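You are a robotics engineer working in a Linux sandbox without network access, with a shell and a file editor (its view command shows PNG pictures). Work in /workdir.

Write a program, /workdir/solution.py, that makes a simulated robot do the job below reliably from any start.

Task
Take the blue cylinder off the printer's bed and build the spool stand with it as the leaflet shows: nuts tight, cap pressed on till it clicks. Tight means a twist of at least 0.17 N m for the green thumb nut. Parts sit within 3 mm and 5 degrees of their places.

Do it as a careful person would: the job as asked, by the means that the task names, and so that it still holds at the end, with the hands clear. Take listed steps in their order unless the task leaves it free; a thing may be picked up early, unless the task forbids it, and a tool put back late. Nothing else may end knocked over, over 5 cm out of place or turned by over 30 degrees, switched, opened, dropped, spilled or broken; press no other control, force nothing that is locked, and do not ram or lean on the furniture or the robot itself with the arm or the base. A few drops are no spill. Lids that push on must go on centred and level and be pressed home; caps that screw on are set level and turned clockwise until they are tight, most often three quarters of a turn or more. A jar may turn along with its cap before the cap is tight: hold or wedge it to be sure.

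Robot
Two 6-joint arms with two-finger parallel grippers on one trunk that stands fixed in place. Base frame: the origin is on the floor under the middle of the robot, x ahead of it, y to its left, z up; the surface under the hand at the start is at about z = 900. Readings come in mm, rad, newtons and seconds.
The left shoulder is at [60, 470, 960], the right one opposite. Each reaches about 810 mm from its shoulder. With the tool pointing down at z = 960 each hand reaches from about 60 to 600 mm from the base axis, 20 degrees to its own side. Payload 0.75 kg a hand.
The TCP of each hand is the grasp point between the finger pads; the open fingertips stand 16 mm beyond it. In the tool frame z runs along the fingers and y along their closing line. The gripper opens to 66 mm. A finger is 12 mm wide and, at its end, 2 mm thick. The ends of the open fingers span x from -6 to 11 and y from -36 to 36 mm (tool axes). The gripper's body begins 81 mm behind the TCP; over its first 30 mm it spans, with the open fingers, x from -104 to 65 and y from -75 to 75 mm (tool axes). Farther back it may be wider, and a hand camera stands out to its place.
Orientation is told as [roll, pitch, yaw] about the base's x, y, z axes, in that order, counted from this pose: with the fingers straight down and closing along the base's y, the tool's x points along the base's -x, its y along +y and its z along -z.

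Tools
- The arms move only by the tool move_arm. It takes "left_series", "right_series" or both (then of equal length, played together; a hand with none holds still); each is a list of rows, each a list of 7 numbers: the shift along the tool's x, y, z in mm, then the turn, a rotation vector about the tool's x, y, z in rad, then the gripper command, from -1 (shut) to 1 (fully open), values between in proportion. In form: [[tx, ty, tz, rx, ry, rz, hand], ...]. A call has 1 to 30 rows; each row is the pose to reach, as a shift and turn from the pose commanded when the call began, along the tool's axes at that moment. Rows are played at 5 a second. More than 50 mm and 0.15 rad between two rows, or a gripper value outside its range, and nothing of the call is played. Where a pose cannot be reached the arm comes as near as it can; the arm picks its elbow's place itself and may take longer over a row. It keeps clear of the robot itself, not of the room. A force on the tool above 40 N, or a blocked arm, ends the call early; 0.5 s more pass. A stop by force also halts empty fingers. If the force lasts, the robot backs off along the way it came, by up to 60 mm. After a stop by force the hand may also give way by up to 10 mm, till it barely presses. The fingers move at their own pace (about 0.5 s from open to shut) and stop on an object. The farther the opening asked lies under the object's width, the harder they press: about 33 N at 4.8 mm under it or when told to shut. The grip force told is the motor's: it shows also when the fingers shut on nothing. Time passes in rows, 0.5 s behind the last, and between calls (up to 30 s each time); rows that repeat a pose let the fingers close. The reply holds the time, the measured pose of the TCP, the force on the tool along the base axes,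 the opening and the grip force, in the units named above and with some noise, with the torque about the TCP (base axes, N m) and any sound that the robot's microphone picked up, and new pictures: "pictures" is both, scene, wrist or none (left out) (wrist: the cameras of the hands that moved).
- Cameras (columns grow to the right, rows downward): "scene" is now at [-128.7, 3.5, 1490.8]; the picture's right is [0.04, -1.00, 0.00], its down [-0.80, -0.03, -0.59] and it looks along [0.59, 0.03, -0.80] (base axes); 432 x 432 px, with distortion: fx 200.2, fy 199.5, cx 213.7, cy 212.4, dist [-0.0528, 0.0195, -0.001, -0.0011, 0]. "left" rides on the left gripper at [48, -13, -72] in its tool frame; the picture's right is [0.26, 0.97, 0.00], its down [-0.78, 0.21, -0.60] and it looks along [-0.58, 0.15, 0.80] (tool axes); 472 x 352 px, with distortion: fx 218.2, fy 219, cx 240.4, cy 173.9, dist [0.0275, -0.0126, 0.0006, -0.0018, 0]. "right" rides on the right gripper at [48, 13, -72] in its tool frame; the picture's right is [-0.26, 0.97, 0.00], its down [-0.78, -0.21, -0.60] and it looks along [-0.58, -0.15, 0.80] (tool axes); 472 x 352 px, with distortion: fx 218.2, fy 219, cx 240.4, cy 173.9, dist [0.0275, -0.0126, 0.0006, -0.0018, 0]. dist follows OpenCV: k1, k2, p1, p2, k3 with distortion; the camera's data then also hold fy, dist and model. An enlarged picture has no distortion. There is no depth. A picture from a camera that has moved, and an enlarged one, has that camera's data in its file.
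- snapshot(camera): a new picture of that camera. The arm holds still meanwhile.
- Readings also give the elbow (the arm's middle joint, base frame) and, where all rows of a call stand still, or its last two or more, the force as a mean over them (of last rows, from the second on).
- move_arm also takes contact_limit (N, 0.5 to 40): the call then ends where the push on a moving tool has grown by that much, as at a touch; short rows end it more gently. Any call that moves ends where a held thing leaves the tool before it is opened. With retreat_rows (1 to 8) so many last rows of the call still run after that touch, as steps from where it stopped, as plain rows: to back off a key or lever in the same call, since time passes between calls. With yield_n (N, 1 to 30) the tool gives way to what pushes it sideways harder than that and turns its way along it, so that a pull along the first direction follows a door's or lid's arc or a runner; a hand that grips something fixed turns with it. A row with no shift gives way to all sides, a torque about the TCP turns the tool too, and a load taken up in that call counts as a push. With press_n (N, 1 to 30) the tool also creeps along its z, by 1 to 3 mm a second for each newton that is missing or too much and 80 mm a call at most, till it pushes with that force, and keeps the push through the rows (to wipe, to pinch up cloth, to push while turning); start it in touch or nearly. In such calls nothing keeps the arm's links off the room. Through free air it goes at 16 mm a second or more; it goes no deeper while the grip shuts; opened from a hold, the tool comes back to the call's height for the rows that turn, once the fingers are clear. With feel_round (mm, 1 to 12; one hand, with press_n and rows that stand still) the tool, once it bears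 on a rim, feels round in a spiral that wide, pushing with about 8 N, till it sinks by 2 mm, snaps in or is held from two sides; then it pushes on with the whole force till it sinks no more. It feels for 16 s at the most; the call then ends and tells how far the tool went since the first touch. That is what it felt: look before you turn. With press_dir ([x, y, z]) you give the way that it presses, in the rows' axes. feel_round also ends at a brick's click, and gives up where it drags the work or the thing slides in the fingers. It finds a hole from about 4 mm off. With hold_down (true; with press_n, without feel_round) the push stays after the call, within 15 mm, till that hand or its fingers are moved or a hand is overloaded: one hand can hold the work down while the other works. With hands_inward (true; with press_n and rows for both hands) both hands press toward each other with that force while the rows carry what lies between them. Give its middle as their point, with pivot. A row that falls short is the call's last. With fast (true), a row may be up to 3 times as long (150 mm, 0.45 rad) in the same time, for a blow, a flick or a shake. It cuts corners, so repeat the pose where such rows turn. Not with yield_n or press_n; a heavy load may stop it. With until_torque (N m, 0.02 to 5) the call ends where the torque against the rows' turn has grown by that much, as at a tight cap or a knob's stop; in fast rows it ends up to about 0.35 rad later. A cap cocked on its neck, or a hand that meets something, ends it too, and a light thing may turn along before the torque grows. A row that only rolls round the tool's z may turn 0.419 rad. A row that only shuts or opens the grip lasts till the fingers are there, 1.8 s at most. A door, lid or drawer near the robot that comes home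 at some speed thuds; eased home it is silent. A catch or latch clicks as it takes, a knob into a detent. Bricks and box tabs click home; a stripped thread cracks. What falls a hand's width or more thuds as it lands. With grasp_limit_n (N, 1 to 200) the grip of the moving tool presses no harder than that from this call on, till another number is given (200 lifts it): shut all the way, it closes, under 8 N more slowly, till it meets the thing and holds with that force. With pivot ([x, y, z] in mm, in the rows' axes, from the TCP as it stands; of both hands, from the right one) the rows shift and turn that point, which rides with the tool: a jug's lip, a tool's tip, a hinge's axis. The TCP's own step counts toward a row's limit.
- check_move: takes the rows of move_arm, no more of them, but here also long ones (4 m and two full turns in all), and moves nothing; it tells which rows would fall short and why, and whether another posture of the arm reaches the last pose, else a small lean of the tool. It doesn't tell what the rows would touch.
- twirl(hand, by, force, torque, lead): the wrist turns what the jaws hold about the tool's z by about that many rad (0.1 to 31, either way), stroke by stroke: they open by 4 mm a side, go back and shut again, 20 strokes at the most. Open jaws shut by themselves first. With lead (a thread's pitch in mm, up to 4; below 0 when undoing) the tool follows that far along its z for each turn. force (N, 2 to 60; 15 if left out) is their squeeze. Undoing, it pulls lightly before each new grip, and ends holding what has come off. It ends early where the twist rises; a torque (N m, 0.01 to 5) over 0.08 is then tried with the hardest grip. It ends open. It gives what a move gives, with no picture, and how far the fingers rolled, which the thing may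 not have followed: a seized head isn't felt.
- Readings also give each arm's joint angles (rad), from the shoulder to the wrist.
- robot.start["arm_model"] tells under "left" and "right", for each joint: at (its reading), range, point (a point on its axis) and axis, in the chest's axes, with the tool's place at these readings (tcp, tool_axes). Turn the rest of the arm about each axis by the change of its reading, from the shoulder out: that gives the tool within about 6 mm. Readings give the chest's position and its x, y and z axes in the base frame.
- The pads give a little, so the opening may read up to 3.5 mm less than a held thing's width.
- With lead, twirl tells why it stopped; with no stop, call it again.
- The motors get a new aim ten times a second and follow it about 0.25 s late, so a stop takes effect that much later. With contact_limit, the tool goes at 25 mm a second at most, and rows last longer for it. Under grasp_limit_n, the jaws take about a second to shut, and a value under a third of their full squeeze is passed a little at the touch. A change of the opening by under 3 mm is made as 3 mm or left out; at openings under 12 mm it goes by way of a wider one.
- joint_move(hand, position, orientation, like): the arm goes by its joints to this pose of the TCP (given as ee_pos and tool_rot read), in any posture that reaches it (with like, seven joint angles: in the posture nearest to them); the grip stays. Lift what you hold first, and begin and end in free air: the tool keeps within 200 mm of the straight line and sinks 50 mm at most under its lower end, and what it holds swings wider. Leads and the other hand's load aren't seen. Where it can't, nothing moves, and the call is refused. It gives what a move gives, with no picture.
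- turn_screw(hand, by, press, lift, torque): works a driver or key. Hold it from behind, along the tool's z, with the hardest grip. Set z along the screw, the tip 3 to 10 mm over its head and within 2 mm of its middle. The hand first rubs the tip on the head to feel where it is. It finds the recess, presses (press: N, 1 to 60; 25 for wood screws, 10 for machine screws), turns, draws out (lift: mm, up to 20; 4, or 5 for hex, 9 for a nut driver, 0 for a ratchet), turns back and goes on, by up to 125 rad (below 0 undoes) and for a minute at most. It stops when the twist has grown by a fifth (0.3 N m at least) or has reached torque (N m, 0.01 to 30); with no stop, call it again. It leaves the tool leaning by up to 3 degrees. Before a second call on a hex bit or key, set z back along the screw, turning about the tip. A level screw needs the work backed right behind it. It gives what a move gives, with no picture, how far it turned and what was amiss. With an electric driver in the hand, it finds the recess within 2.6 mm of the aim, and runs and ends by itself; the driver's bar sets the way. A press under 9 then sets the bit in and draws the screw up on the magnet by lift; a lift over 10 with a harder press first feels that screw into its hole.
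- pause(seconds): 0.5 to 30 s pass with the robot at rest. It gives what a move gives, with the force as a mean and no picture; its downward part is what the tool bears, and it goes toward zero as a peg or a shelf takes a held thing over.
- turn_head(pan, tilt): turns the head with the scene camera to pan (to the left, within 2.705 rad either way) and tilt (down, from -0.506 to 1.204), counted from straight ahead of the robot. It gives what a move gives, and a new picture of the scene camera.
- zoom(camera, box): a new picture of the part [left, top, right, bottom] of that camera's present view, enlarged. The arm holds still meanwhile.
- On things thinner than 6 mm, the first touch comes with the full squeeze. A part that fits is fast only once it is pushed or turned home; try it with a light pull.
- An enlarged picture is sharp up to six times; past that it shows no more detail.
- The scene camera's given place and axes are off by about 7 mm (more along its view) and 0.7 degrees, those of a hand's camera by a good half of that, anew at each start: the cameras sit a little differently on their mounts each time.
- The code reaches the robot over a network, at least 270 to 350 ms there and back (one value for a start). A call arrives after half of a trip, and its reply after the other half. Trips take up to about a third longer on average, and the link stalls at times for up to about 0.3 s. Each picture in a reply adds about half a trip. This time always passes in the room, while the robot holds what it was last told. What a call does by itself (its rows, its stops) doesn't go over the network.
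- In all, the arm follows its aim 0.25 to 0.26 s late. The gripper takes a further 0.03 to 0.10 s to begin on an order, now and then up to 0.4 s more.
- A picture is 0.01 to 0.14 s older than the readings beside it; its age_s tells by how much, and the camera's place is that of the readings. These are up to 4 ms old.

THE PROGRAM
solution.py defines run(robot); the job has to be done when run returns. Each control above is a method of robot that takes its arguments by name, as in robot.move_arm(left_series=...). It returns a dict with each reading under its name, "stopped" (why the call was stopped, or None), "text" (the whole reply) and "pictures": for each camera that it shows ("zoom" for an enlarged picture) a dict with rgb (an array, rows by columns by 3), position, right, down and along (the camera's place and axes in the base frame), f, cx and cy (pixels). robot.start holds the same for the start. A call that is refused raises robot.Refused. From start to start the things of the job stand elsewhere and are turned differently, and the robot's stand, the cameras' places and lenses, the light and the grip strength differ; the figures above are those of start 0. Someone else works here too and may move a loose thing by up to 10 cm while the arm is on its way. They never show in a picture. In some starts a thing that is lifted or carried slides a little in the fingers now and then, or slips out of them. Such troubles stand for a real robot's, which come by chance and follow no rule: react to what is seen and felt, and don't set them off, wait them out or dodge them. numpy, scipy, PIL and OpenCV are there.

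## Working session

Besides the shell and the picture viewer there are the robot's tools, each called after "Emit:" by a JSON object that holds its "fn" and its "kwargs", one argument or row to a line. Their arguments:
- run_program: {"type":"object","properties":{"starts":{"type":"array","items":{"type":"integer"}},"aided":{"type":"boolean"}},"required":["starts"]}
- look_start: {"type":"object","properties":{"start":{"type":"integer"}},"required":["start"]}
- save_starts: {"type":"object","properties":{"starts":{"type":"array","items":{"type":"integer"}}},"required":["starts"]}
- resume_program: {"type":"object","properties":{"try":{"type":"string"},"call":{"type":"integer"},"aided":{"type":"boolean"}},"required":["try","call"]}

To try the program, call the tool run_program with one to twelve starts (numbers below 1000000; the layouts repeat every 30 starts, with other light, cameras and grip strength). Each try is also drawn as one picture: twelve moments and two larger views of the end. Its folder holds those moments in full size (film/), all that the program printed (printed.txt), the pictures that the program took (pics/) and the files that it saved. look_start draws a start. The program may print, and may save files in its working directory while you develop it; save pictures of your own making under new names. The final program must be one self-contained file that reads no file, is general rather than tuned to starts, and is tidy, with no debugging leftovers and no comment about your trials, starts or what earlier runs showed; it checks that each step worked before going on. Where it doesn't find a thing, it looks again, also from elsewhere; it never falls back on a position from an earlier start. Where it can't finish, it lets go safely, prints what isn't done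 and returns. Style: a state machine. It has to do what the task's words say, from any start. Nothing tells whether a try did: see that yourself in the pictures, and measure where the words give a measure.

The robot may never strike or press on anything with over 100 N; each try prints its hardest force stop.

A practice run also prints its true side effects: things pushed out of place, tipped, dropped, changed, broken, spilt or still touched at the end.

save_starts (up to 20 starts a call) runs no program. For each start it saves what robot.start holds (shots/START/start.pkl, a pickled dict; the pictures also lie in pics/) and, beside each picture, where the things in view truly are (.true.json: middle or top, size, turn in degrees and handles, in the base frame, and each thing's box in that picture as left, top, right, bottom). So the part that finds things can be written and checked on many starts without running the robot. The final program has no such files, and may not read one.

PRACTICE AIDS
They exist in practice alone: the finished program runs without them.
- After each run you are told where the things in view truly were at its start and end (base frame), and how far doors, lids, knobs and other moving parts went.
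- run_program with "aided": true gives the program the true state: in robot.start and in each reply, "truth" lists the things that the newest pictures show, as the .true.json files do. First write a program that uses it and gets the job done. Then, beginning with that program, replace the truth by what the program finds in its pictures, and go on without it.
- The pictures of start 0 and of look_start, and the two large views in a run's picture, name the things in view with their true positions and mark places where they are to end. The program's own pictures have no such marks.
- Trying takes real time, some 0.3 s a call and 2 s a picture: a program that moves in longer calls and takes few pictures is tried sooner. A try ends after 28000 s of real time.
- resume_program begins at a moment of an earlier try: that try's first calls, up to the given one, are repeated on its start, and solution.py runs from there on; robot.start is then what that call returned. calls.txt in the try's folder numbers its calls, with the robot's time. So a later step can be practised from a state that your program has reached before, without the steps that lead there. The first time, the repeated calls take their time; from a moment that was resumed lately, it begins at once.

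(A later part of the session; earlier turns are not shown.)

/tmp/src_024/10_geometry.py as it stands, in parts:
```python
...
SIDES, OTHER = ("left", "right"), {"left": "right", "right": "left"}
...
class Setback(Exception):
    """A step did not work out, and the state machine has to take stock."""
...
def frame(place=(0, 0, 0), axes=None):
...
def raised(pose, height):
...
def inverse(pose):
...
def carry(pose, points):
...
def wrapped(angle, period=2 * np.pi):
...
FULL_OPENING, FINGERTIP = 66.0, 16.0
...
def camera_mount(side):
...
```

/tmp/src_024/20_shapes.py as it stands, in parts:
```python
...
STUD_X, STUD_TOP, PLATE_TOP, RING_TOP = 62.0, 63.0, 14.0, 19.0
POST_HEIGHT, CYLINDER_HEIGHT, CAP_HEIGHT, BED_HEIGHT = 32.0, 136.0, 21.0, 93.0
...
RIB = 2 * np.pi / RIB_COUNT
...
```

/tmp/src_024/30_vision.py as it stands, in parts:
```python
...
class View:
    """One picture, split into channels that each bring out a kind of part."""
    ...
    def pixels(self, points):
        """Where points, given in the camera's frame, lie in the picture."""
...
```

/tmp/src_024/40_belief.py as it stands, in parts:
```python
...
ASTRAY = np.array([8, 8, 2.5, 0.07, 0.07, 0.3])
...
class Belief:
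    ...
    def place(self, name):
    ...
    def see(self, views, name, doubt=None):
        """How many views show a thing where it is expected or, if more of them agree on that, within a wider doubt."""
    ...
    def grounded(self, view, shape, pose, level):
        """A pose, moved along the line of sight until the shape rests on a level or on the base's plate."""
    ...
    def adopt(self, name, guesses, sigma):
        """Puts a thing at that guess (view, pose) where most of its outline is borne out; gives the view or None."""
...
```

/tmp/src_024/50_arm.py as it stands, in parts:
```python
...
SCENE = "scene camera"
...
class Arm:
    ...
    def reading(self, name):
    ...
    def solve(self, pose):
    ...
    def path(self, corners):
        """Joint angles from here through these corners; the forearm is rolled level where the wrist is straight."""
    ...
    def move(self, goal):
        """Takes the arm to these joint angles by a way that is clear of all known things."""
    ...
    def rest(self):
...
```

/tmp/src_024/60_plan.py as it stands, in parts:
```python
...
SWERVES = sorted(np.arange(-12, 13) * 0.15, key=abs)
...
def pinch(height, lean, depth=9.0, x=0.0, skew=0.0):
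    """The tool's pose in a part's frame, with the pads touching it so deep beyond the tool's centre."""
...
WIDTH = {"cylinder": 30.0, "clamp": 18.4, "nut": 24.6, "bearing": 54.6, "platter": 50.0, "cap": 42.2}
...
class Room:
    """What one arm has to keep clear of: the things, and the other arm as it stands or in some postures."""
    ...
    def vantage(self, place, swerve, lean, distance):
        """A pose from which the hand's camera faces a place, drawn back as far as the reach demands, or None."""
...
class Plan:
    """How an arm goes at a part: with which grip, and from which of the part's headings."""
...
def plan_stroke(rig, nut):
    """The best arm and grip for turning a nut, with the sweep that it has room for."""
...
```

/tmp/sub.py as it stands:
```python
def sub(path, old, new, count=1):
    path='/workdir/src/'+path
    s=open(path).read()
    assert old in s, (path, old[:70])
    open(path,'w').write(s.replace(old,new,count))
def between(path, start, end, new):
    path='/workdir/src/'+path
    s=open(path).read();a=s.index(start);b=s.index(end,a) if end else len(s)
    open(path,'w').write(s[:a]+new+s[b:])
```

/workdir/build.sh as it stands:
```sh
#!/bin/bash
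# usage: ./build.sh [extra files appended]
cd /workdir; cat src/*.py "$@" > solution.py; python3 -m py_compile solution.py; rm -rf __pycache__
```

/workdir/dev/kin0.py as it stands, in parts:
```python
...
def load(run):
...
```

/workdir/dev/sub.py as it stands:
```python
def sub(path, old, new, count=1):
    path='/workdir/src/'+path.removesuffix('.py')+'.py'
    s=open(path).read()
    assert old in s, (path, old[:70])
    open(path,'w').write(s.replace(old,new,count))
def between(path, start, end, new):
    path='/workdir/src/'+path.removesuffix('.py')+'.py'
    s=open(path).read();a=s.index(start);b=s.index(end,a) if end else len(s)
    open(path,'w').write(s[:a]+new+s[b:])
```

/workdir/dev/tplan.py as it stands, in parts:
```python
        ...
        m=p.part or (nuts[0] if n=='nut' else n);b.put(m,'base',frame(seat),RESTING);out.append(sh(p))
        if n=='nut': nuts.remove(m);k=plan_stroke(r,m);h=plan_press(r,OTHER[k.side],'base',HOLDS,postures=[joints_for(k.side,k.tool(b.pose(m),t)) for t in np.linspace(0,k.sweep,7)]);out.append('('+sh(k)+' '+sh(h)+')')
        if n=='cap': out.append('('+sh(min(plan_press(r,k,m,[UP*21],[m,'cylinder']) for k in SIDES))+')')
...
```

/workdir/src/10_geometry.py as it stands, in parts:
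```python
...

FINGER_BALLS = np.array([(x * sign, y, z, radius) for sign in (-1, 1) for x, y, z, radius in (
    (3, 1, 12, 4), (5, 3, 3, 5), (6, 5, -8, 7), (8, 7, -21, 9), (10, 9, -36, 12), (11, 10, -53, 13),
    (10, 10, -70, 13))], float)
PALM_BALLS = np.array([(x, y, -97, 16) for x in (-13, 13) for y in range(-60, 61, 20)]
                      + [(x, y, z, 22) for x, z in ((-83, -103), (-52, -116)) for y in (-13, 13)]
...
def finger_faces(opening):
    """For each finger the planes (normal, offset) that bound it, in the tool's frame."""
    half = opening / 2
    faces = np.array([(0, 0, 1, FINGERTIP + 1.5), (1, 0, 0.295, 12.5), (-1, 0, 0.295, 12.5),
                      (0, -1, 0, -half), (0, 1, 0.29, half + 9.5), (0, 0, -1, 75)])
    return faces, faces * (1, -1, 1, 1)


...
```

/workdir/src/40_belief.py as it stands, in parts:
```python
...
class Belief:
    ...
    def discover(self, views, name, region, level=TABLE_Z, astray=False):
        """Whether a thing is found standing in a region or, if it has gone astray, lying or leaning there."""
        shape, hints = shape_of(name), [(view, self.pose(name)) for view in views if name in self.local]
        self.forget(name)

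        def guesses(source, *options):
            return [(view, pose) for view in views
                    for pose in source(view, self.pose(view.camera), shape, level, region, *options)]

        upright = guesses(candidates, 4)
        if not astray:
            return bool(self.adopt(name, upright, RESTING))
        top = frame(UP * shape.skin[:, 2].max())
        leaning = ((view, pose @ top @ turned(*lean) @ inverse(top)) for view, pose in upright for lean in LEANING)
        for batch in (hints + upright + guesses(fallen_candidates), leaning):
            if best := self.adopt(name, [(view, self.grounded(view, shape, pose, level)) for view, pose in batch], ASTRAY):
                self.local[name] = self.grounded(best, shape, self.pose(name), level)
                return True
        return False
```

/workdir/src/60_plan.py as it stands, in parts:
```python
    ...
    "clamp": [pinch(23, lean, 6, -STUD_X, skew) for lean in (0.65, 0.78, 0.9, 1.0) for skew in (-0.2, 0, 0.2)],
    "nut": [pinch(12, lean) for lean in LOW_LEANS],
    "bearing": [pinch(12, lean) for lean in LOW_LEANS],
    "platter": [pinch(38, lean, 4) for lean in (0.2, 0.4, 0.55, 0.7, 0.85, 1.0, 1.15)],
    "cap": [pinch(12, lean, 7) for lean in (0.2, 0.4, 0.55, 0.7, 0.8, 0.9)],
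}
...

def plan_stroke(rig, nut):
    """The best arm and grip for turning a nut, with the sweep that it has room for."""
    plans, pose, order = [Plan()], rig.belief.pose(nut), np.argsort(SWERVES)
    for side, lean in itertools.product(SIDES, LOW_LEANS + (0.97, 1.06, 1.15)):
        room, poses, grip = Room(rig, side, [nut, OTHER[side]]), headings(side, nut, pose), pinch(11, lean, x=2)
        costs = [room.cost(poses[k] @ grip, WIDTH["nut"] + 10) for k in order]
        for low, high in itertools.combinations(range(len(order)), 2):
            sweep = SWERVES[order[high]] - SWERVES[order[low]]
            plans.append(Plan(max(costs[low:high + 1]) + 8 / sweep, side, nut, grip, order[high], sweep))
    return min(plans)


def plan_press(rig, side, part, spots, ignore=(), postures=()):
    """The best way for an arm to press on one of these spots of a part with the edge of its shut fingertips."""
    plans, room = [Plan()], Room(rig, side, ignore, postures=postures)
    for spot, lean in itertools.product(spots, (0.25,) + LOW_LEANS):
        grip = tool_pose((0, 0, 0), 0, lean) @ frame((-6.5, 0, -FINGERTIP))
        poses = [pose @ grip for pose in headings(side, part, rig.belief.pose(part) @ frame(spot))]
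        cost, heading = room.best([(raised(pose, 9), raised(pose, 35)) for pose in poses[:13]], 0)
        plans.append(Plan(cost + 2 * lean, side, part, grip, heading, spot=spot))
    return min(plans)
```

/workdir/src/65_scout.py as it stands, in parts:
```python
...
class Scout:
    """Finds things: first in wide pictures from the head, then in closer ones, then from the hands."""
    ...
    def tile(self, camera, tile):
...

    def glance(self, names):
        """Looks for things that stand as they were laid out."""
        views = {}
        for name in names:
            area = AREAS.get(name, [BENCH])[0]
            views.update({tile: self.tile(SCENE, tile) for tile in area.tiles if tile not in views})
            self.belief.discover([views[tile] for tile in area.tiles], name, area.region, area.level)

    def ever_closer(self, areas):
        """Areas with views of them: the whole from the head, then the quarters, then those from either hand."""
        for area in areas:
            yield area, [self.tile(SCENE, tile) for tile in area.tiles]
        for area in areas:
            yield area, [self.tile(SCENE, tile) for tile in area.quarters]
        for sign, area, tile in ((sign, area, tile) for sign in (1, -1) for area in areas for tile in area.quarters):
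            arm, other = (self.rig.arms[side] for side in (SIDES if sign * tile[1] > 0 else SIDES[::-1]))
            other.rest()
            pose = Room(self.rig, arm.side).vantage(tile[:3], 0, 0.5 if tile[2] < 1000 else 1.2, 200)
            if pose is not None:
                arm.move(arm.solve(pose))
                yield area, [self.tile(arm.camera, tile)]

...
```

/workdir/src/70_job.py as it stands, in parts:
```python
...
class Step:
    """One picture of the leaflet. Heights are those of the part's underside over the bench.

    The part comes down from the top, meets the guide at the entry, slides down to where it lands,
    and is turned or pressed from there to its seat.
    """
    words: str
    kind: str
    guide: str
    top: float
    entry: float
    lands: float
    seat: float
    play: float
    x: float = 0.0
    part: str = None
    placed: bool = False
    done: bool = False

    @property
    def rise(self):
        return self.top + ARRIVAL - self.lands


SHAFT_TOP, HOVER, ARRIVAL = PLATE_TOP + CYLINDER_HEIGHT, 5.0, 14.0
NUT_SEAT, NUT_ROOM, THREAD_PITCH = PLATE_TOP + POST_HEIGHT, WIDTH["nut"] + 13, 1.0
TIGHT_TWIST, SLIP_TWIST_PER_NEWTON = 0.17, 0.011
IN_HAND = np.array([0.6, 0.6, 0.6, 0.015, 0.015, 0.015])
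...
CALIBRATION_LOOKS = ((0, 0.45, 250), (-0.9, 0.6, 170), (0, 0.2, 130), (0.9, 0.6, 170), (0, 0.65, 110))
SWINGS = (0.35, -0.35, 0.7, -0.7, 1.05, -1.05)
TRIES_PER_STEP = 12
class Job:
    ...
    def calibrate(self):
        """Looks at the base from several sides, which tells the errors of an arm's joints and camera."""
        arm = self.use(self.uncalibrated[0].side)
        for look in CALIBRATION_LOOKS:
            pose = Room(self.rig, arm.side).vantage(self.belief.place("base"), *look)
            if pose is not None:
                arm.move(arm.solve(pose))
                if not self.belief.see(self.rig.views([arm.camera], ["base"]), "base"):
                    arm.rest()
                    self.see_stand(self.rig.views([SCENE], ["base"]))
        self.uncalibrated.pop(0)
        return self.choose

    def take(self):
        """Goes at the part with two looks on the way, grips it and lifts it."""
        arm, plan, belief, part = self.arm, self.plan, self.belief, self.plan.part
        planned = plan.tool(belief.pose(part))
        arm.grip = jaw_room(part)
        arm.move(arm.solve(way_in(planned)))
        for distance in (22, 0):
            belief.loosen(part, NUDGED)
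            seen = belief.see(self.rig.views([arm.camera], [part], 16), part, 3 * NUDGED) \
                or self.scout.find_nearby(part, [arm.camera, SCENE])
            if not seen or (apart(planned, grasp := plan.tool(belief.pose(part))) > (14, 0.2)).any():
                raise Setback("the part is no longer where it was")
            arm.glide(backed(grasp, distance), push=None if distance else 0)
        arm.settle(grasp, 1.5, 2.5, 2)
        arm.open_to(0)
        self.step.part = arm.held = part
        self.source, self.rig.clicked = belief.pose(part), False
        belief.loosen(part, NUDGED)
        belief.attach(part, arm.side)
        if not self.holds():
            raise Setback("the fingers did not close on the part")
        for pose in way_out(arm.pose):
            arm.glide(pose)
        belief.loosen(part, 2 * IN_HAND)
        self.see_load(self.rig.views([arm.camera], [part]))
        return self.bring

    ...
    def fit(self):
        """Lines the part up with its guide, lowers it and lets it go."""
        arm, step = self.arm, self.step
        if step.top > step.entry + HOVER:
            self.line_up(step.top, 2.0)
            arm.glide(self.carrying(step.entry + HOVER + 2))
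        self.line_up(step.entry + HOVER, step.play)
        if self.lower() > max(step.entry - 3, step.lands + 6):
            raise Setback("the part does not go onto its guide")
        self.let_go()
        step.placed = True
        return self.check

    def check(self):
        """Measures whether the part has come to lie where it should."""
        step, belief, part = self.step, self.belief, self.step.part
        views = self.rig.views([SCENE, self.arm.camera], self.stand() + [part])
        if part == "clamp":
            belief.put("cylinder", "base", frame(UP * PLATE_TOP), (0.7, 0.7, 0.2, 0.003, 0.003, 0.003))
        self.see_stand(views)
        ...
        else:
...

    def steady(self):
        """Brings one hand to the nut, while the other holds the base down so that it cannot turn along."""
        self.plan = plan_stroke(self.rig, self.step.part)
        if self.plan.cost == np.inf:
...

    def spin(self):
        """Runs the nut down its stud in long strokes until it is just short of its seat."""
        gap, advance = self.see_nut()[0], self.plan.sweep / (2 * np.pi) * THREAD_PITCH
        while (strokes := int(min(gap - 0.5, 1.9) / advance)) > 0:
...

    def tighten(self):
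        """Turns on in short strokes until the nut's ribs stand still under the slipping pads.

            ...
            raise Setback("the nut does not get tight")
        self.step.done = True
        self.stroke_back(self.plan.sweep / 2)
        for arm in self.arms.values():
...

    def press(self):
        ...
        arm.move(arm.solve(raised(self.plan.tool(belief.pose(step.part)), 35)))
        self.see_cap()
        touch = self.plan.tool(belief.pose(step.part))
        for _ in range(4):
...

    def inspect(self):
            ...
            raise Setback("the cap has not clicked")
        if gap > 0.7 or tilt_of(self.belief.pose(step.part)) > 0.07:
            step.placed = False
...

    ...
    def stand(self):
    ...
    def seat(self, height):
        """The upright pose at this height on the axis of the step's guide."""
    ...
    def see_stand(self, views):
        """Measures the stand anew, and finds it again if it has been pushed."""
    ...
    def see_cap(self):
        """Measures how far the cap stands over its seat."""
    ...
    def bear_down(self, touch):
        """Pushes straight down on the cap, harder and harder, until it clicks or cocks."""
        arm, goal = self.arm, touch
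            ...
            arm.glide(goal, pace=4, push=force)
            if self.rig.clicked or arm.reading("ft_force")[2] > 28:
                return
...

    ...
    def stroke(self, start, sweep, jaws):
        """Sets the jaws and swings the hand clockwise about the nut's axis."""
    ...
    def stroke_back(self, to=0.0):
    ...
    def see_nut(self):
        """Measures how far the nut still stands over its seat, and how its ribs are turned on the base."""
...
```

View /tmp/m.png

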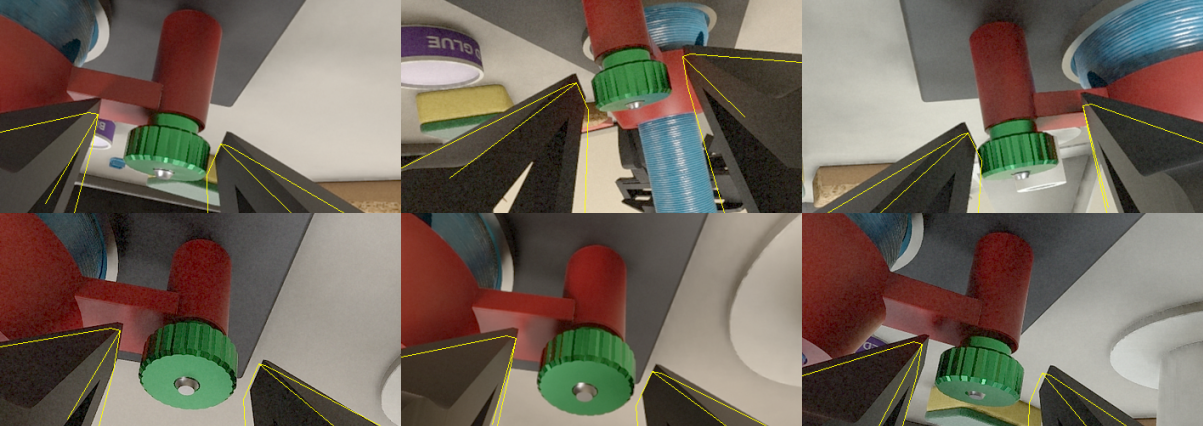

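```bash
cd /workdir
cd dev && python3 - <<'E'
from core import *
from scipy.optimize import least_squares
out={k:[] for k in SIDES}
for s in range(30):
    st=pickle.load(open(f'/workdir/shots/{s}/start.pkl','rb'))
    for side in SIDES:
        p=st['pictures'][side];v=View(side,p);T=inverse(camera_mount(side));o=st[side+'_opening']
        g=cv2.resize(v.rgb.max(2),None,fx=4,fy=4,interpolation=cv2.INTER_CUBIC);px=[]
        for sg in(-1,1):
            c=((v.pixels(carry(T,(8,sg*(o/2+1),16)))+.5)*4).astype(int)
            w=g[c[1]-110:c[1]+130,c[0]-110:c[0]+110];lo,hi=np.percentile(w,5),np.percentile(w,80)
            n,lab,S,_=cv2.connectedComponentsWithStats(np.uint8(w<(lo+hi)/2));k=1+S[1:,4].argmax()
            ys,xs=np.nonzero(lab==k);i=(ys+sg*.5*xs).argmin()
            if ys[i]>3 and 3<xs[i]<216: px.append((np.array([xs[i]-110,ys[i]-110])+c)/4-.5)
        if len(px)==2:
            r=least_squares(lambda x:(v.pixels(carry(T,np.array([(x[0],x[1]+sg*(o/2+.5),x[2]) for sg in(-1,1)])))-px).ravel(),[8,0,16])
            if r.cost<6: out[side].append(r.x)
for k,a in out.items(): a=np.array(a);print(k,len(a),np.median(a,0),a.mean(0),a.std(0))
E
```

```text
left 18 [ 8.4 -0.8 17.5] [ 6.9  0.3 19.1] [5.3 3.2 7.3]
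right 16 [10.1  1.5 16.3] [10.3  1.5 15.8] [3.3 3.2 4.1]
```

```bash
cd /workdir && python3 - <<'E'
import sys;sys.path.insert(0,'dev')
from sub import *
between('10_geometry','FINGER_BALLS =','PALM_BALLS','''FINGER_BALLS = np.array([(x, y, z, radius) for *xs, y, z, radius in (
    (-3, 7, 1, 12.3, 4), (-5, 8, 3, 3, 5), (-6, 8, 5, -8, 7), (-8, 9, 7, -21, 9), (-10, 10, 9, -36, 12),
    (-11, 11, 10, -53, 13), (-10, 10, 10, -70, 13)) for x in xs], float)
''')
sub('10_geometry','(1, 0, 0.295, 12.5)','(1, 0, 0.235, 15)')
sub('60_plan','"nut": [pinch(12, lean)','"nut": [pinch(13, lean)')
sub('60_plan','"bearing": [pinch(12, lean)','"bearing": [pinch(13, lean)')
sub('60_plan','"cap": [pinch(12, lean, 7)','"cap": [pinch(14.5, lean, 7)')
sub('60_plan','pinch(11, lean, x=2)','pinch(14.5, lean, x=2)')
sub('60_plan','frame((-6.5, 0, -FINGERTIP))','frame((-9.5, 0, -FINGERTIP))')
sub('60_plan','''def plan_stroke(rig, nut):
    """The best arm and grip for turning a nut, with the sweep that it has room for."""
    plans, pose, order = [Plan()], rig.belief.pose(nut), np.argsort(SWERVES)''','''def plan_stroke(rig, nut, pose):
    """The best arm and grip for turning a nut at this pose, with the sweep that it has room for."""
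    plans, order = [Plan()], np.argsort(SWERVES)''')
sub('70_job','plan_stroke(self.rig, self.step.part)','plan_stroke(self.rig, self.step.part, self.seat(NUT_SEAT + 2))')
sub('65_scout','''    def glance(self''','''    def approach(self, arm, place, swerve, lean, distance):
        """Whether an arm could bring its open hand to face a place."""
        pose = Room(self.rig, arm.side).vantage(place, swerve, lean, distance)
        if pose is not None:
            arm.grip = FULL_OPENING
            arm.move(arm.solve(pose))
        return pose is not None

    def glance(self''')
sub('65_scout','''            pose = Room(self.rig, arm.side).vantage(tile[:3], 0, 0.5 if tile[2] < 1000 else 1.2, 200)
            if pose is not None:
                arm.move(arm.solve(pose))
''','''            if self.approach(arm, tile[:3], 0, 0.5 if tile[2] < 1000 else 1.2, 200):
''')
sub('70_job','''            pose = Room(self.rig, arm.side).vantage(self.belief.place("base"), *look)
            if pose is not None:
                arm.move(arm.solve(pose))
                if not self.belief.see(self.rig.views([arm.camera], ["base"]), "base"):
                    arm.rest()
                    self.see_stand(self.rig.views([SCENE], ["base"]))
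''','''            if self.scout.approach(arm, self.belief.place("base"), *look) \\
                    and not self.belief.see(self.rig.views([arm.camera], ["base"]), "base"):
                arm.rest()
                self.see_stand(self.rig.views([SCENE], ["base"]))
''')
sub('70_job','''        views = self.rig.views([SCENE, self.arm.camera], self.stand() + [part])
''','''        if self.arm.resting:
            self.scout.approach(self.arm, self.seat(step.lands)[:3, 3], 0, 0.5, 130)
        views = self.rig.views([SCENE, self.arm.camera], self.stand() + [part])
''')
sub('70_job','SWINGS = (0.35, -0.35, 0.7, -0.7, 1.05, -1.05)','SWINGS = (0.22, -0.22, 0.45, -0.45, 0.72, -0.72, 1.05, -1.05)')
between('70_job','''        """Turns on in short strokes until''','''        self.step.done = True
        self.stroke_back(self.plan''','''        """Turns on in short strokes until the nut sinks no more and its ribs stand still under the slipping pads.

        A stroke moves a free nut on by some ribs and a half, and the next one meets the ribs as they were left.
        The twist is read against a stroke with open jaws. Where the joints' friction hides it, or the ribs
        still creep, further slipping strokes have to prove it.
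        """
        sweep = RIB * (np.clip(self.plan.sweep // RIB, 2, 4) - 0.5)
        twists, ribs, gaps, stalls = [], [], [], 0
        for jaws, start in zip([NUT_ROOM] + [0] * 24, itertools.cycle((0, RIB / 2))):
            self.stroke(start, sweep, jaws)
            twists.append(self.twist())
            slip_twist = SLIP_TWIST_PER_NEWTON * self.arm.reading("gripper_force")
            self.stroke_back(RIB / 2 - start)
            for series, value in zip((gaps, ribs), self.see_nut()):
                series.append(value)
            sinking = len(gaps) < 6 or -np.polyfit(range(6), gaps[-6:], 1)[0] > 0.45 * sweep * THREAD_LEAD
            stalls = 0 if sinking else stalls + 1
            still = len(list(itertools.takewhile(lambda turn: abs(wrapped(turn, RIB)) < RIB / 6, np.diff(ribs[::-1]))))
            twist = max((max(twists[-5:]) - twists[0]) * (still > 2), slip_twist * (still > 3 or stalls > 4))
            if stalls and twist > TIGHT_TWIST and np.mean(gaps[-3:]) < 1.3:
                break
        else:
            raise Setback("the nut does not get tight")
''')
sub('70_job','NUT_SEAT, NUT_ROOM, THREAD_PITCH = PLATE_TOP + POST_HEIGHT, WIDTH["nut"] + 13, 1.0','NUT_SEAT, NUT_ROOM, THREAD_LEAD = PLATE_TOP + POST_HEIGHT, WIDTH["nut"] + 13, 1 / (2 * np.pi)')
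sub('70_job','self.plan.sweep / (2 * np.pi) * THREAD_PITCH','self.plan.sweep * THREAD_LEAD')
# cap
sub('70_job','''    part: str = None
    placed''','''    part: str = None
    loose_gap: float = None
    placed''')
sub('70_job','''        step.placed = True
        return self.check''','''        step.placed, step.loose_gap = True, None
        return self.check''')
sub('70_job','''        self.see_cap()
        touch = self.plan''','''        gap = self.see_cap()
        if step.loose_gap is None:
            step.loose_gap = CAP_TRAVEL if self.rig.clicked else gap
        touch = self.plan''')
sub('70_job','if gap > 0.7 or','if step.loose_gap - gap < 0.4 * CAP_TRAVEL or')
sub('70_job','TIGHT_TWIST, SLIP_TWIST_PER_NEWTON = 0.17, 0.011','TIGHT_TWIST, SLIP_TWIST_PER_NEWTON, CAP_TRAVEL = 0.17, 0.011, 1.3')
sub('70_job','harder and harder, until it clicks or cocks.','harder and harder, until it cocks or has clicked and is pressed home.')
sub('70_job','if self.rig.clicked or arm.reading("ft_force")[2] > 28:','if self.rig.clicked and force >= 15 or arm.reading("ft_force")[2] > 28:')
sub('40_belief','''            if best := self.adopt(name, [(view, self.grounded(view, shape, pose, level)) for view, pose in batch], ASTRAY):
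''','''            batch = [(view, self.grounded(view, shape, pose, level)) for view, pose in batch]
            if best := self.adopt(name, batch, ASTRAY):
''')
s=open('dev/tplan.py').read().replace('plan_stroke(r,m)','plan_stroke(r,m,raised(T,-4))');open('dev/tplan.py','w').write(s)
E
./build.sh && python3 dev/lint.py; cd dev; (OMP_NUM_THREADS=1 python3 tplan.py $(seq 0 14) > /tmp/a.txt & OMP_NUM_THREADS=1 python3 tplan.py $(seq 15 29) > /tmp/b.txt; wait; cat /tmp/a.txt /tmp/b.txt | awk '{print $1,$3,$4,$5,$6,$8,$9,$11,$12,$13,$14}')
```

```text
attr? self SIGHT_STEPS 473
0 r1/1.7 r6/.6 l2/.4 (l8/.4s2.2 r2/.5 (r7/.4s2.5 r4/.5 l3/.5 l3/.5 (l1/.5)
1 r3/1.7 r5/.6 l2/.4 (l7/.4s2.2 r3/.9 (r9/.5s1.9 l4/.5 l3/.5 l3/.4 (l1/.5)
2 r0/1.7 r7/.6 l2/.5 (l9/.5s1.9 r2/.4 (r7/.4s2.4 r4/.4 r2/.9 r3/.4 (r1/.4)
3 r1/1.7 r6/.6 r2/.4 (r7/.4s2.2 r4/.4 (l10/.7s1.6 r4/.4 r2/.9 l9/.9 (r1/.4)
4 r0/1.7 r6/.6 l2/.4 (l7/.4s2.4 l9/.4 (r9/.5s1.9 l4/.4 l2/.4 l3/.4 (l1/.4)
5 r1/1.7 r6/.6 l4/.4 (l8/.4s2.1 r2/.4 (r7/.4s2.2 r4/.5 l2/.7 r4/.5 (r1/.7)
6 r0/1.7 r6/.6 l2/.5 (l10/.7s1.6 r2/.5 (r7/.4s2.1 r4/.4 r2/.9 r4/.8 (r1/.2)
7 r5/1.7 r6/.6 l2/.5 (l8/.5s2.1 r2/.4 (r8/.5s1.9 r6/.7 l2/.7 l4/.7 (l1/.7)
8 r0/1.6 r6/.6 l2/.4 (l7/.4s2.2 r2/.5 (r9/.7s1.9 l4/.5 l2/.5 l3/.5 (l1/.5)
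9 r0/1.7 r6/.6 l2/.5 (l7/.4s2.5 r2/.4 (r8/.5s2.4 r5/.5 l2/.5 l3/.5 (l1/.5)
10 r1/1.7 r6/.6 l2/.4 (l8/.4s2.1 r2/.4 (r8/.5s2.2 l5/.8 l4/.5 l3/.5 (l1/.7)
11 r1/1.7 r6/.6 l2/.7 (l7/.4s2.4 l6/.5 (r9/.5s1.9 l4/.4 l2/.4 l19/.8 (l1/.4)
12 r0/1.6 r5/.6 l2/.4 (r8/.4s1.9 r5/.7 (r18/.9s0.8 r4/.5 l2/.7 l4/.7 (r1/.7)
13 r0/1.6 r6/.6 l3/.4 (l7/.4s2.5 r2/.4 (r8/.4s1.9 l4/.4 l2/.5 l3/.4 (l1/.5)
14 r0/1.7 r5/.6 r2/.4 (r7/.4s2.2 r4/.5 (l7/.4s2.2 r4/.4 l2/.7 r3/.7 (r1/.5)
15 r7/1.7 r4/.6 l2/.5 (l8/.5s2.1 r2/.4 (r7/.4s2.2 r4/.5 l5/.9 r3/.5 (r1/.5)
16 r0/1.6 r7/.6 r3/.4 (l10/.7s1.6 r2/.4 (r7/.4s2.4 r4/.4 r2/.5 r3/.5 (r0/.2)
17 r1/1.7 r11/1.0 l2/.4 (l8/.5s2.1 r3/.7 (r10/.9s1.6 l5/.7 l4/.7 l6/.7 (l2/.7)
18 r2/1.7 r6/.6 r2/.5 (r7/.4s2.4 l5/.5 (l10/.5s1.5 r4/.5 l5/.9 r3/.5 (r1/.7)
19 r0/1.7 r7/.6 r3/.5 (r9/.7s2.1 l2/.5 (l7/.4s2.7 r5/.7 l2/.5 l3/.5 (l1/.5)
20 r1/1.7 r9/.9 l2/.4 (l7/.4s2.4 r2/.7 (r10/.9s1.6 l4/.4 l2/.2 l3/.4 (l0/.2)
21 r2/1.7 r7/.6 r2/.5 (r9/.7s1.9 l2/.5 (l10/.7s1.6 r8/.7 l6/1.0 r5/.8 (r2/.9)
22 r0/1.6 r10/.9 l2/.5 (l7/.4s2.7 r2/.5 (r9/.7s1.8 l5/.7 l2/.5 l3/.5 (l1/.5)
23 r3/1.7 r4/.6 r2/.5 (r7/.4s2.4 l2/.4 (l8/.4s1.9 r5/.7 l2/.5 l5/.4 (l1/.5)
24 r3/1.7 r6/.6 l2/.4 (l9/.7s2.2 r2/.5 (r9/.5s1.9 r8/.7 l2/.7 l4/.7 (l2/.7)
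25 r0/1.7 r7/.6 l3/.5 (l10/.7s1.6 r2/.4 (r7/.4s2.4 r4/.4 l6/1.0 r5/.5 (r1/.4)
26 r0/1.7 r6/.6 l2/.5 (l8/.4s2.1 r2/.4 (r8/.5s2.1 l5/.7 l2/.7 l4/.7 (r1/.7)
27 r0/1.7 l8/.6 l2/.4 (l7/.4s2.1 r3/.7 (r11/.9s1.4 l4/.5 l2/.5 l3/.5 (l1/.5)
28 r5/1.7 r8/.8 r2/.5 (r9/.7s1.9 l2/.5 (l7/.4s2.7 l4/.4 l2/.5 r5/.8 (l1/.5)
29 r0/1.7 r6/.6 r2/.4 (r9/.5s1.8 l3/.4 (l7/.4s2.4 l4/.5 l2/.5 l3/.5 (l1/.7)
```

```bash
cd /workdir && python3 - <<'E'
import sys;sys.path.insert(0,'dev')
from sub import *
sub('70_job','step.placed, step.loose_gap = True, None','step.placed = True')
sub('70_job','self.source, self.rig.clicked = belief.pose(part), False','self.source, self.rig.clicked, self.step.loose_gap = belief.pose(part), False, None')
E
./build.sh && python3 dev/lint.py; ./build.sh dev/tail.py; cp -r src /tmp/src_025
```

```text
attr? self SIGHT_STEPS 473
```

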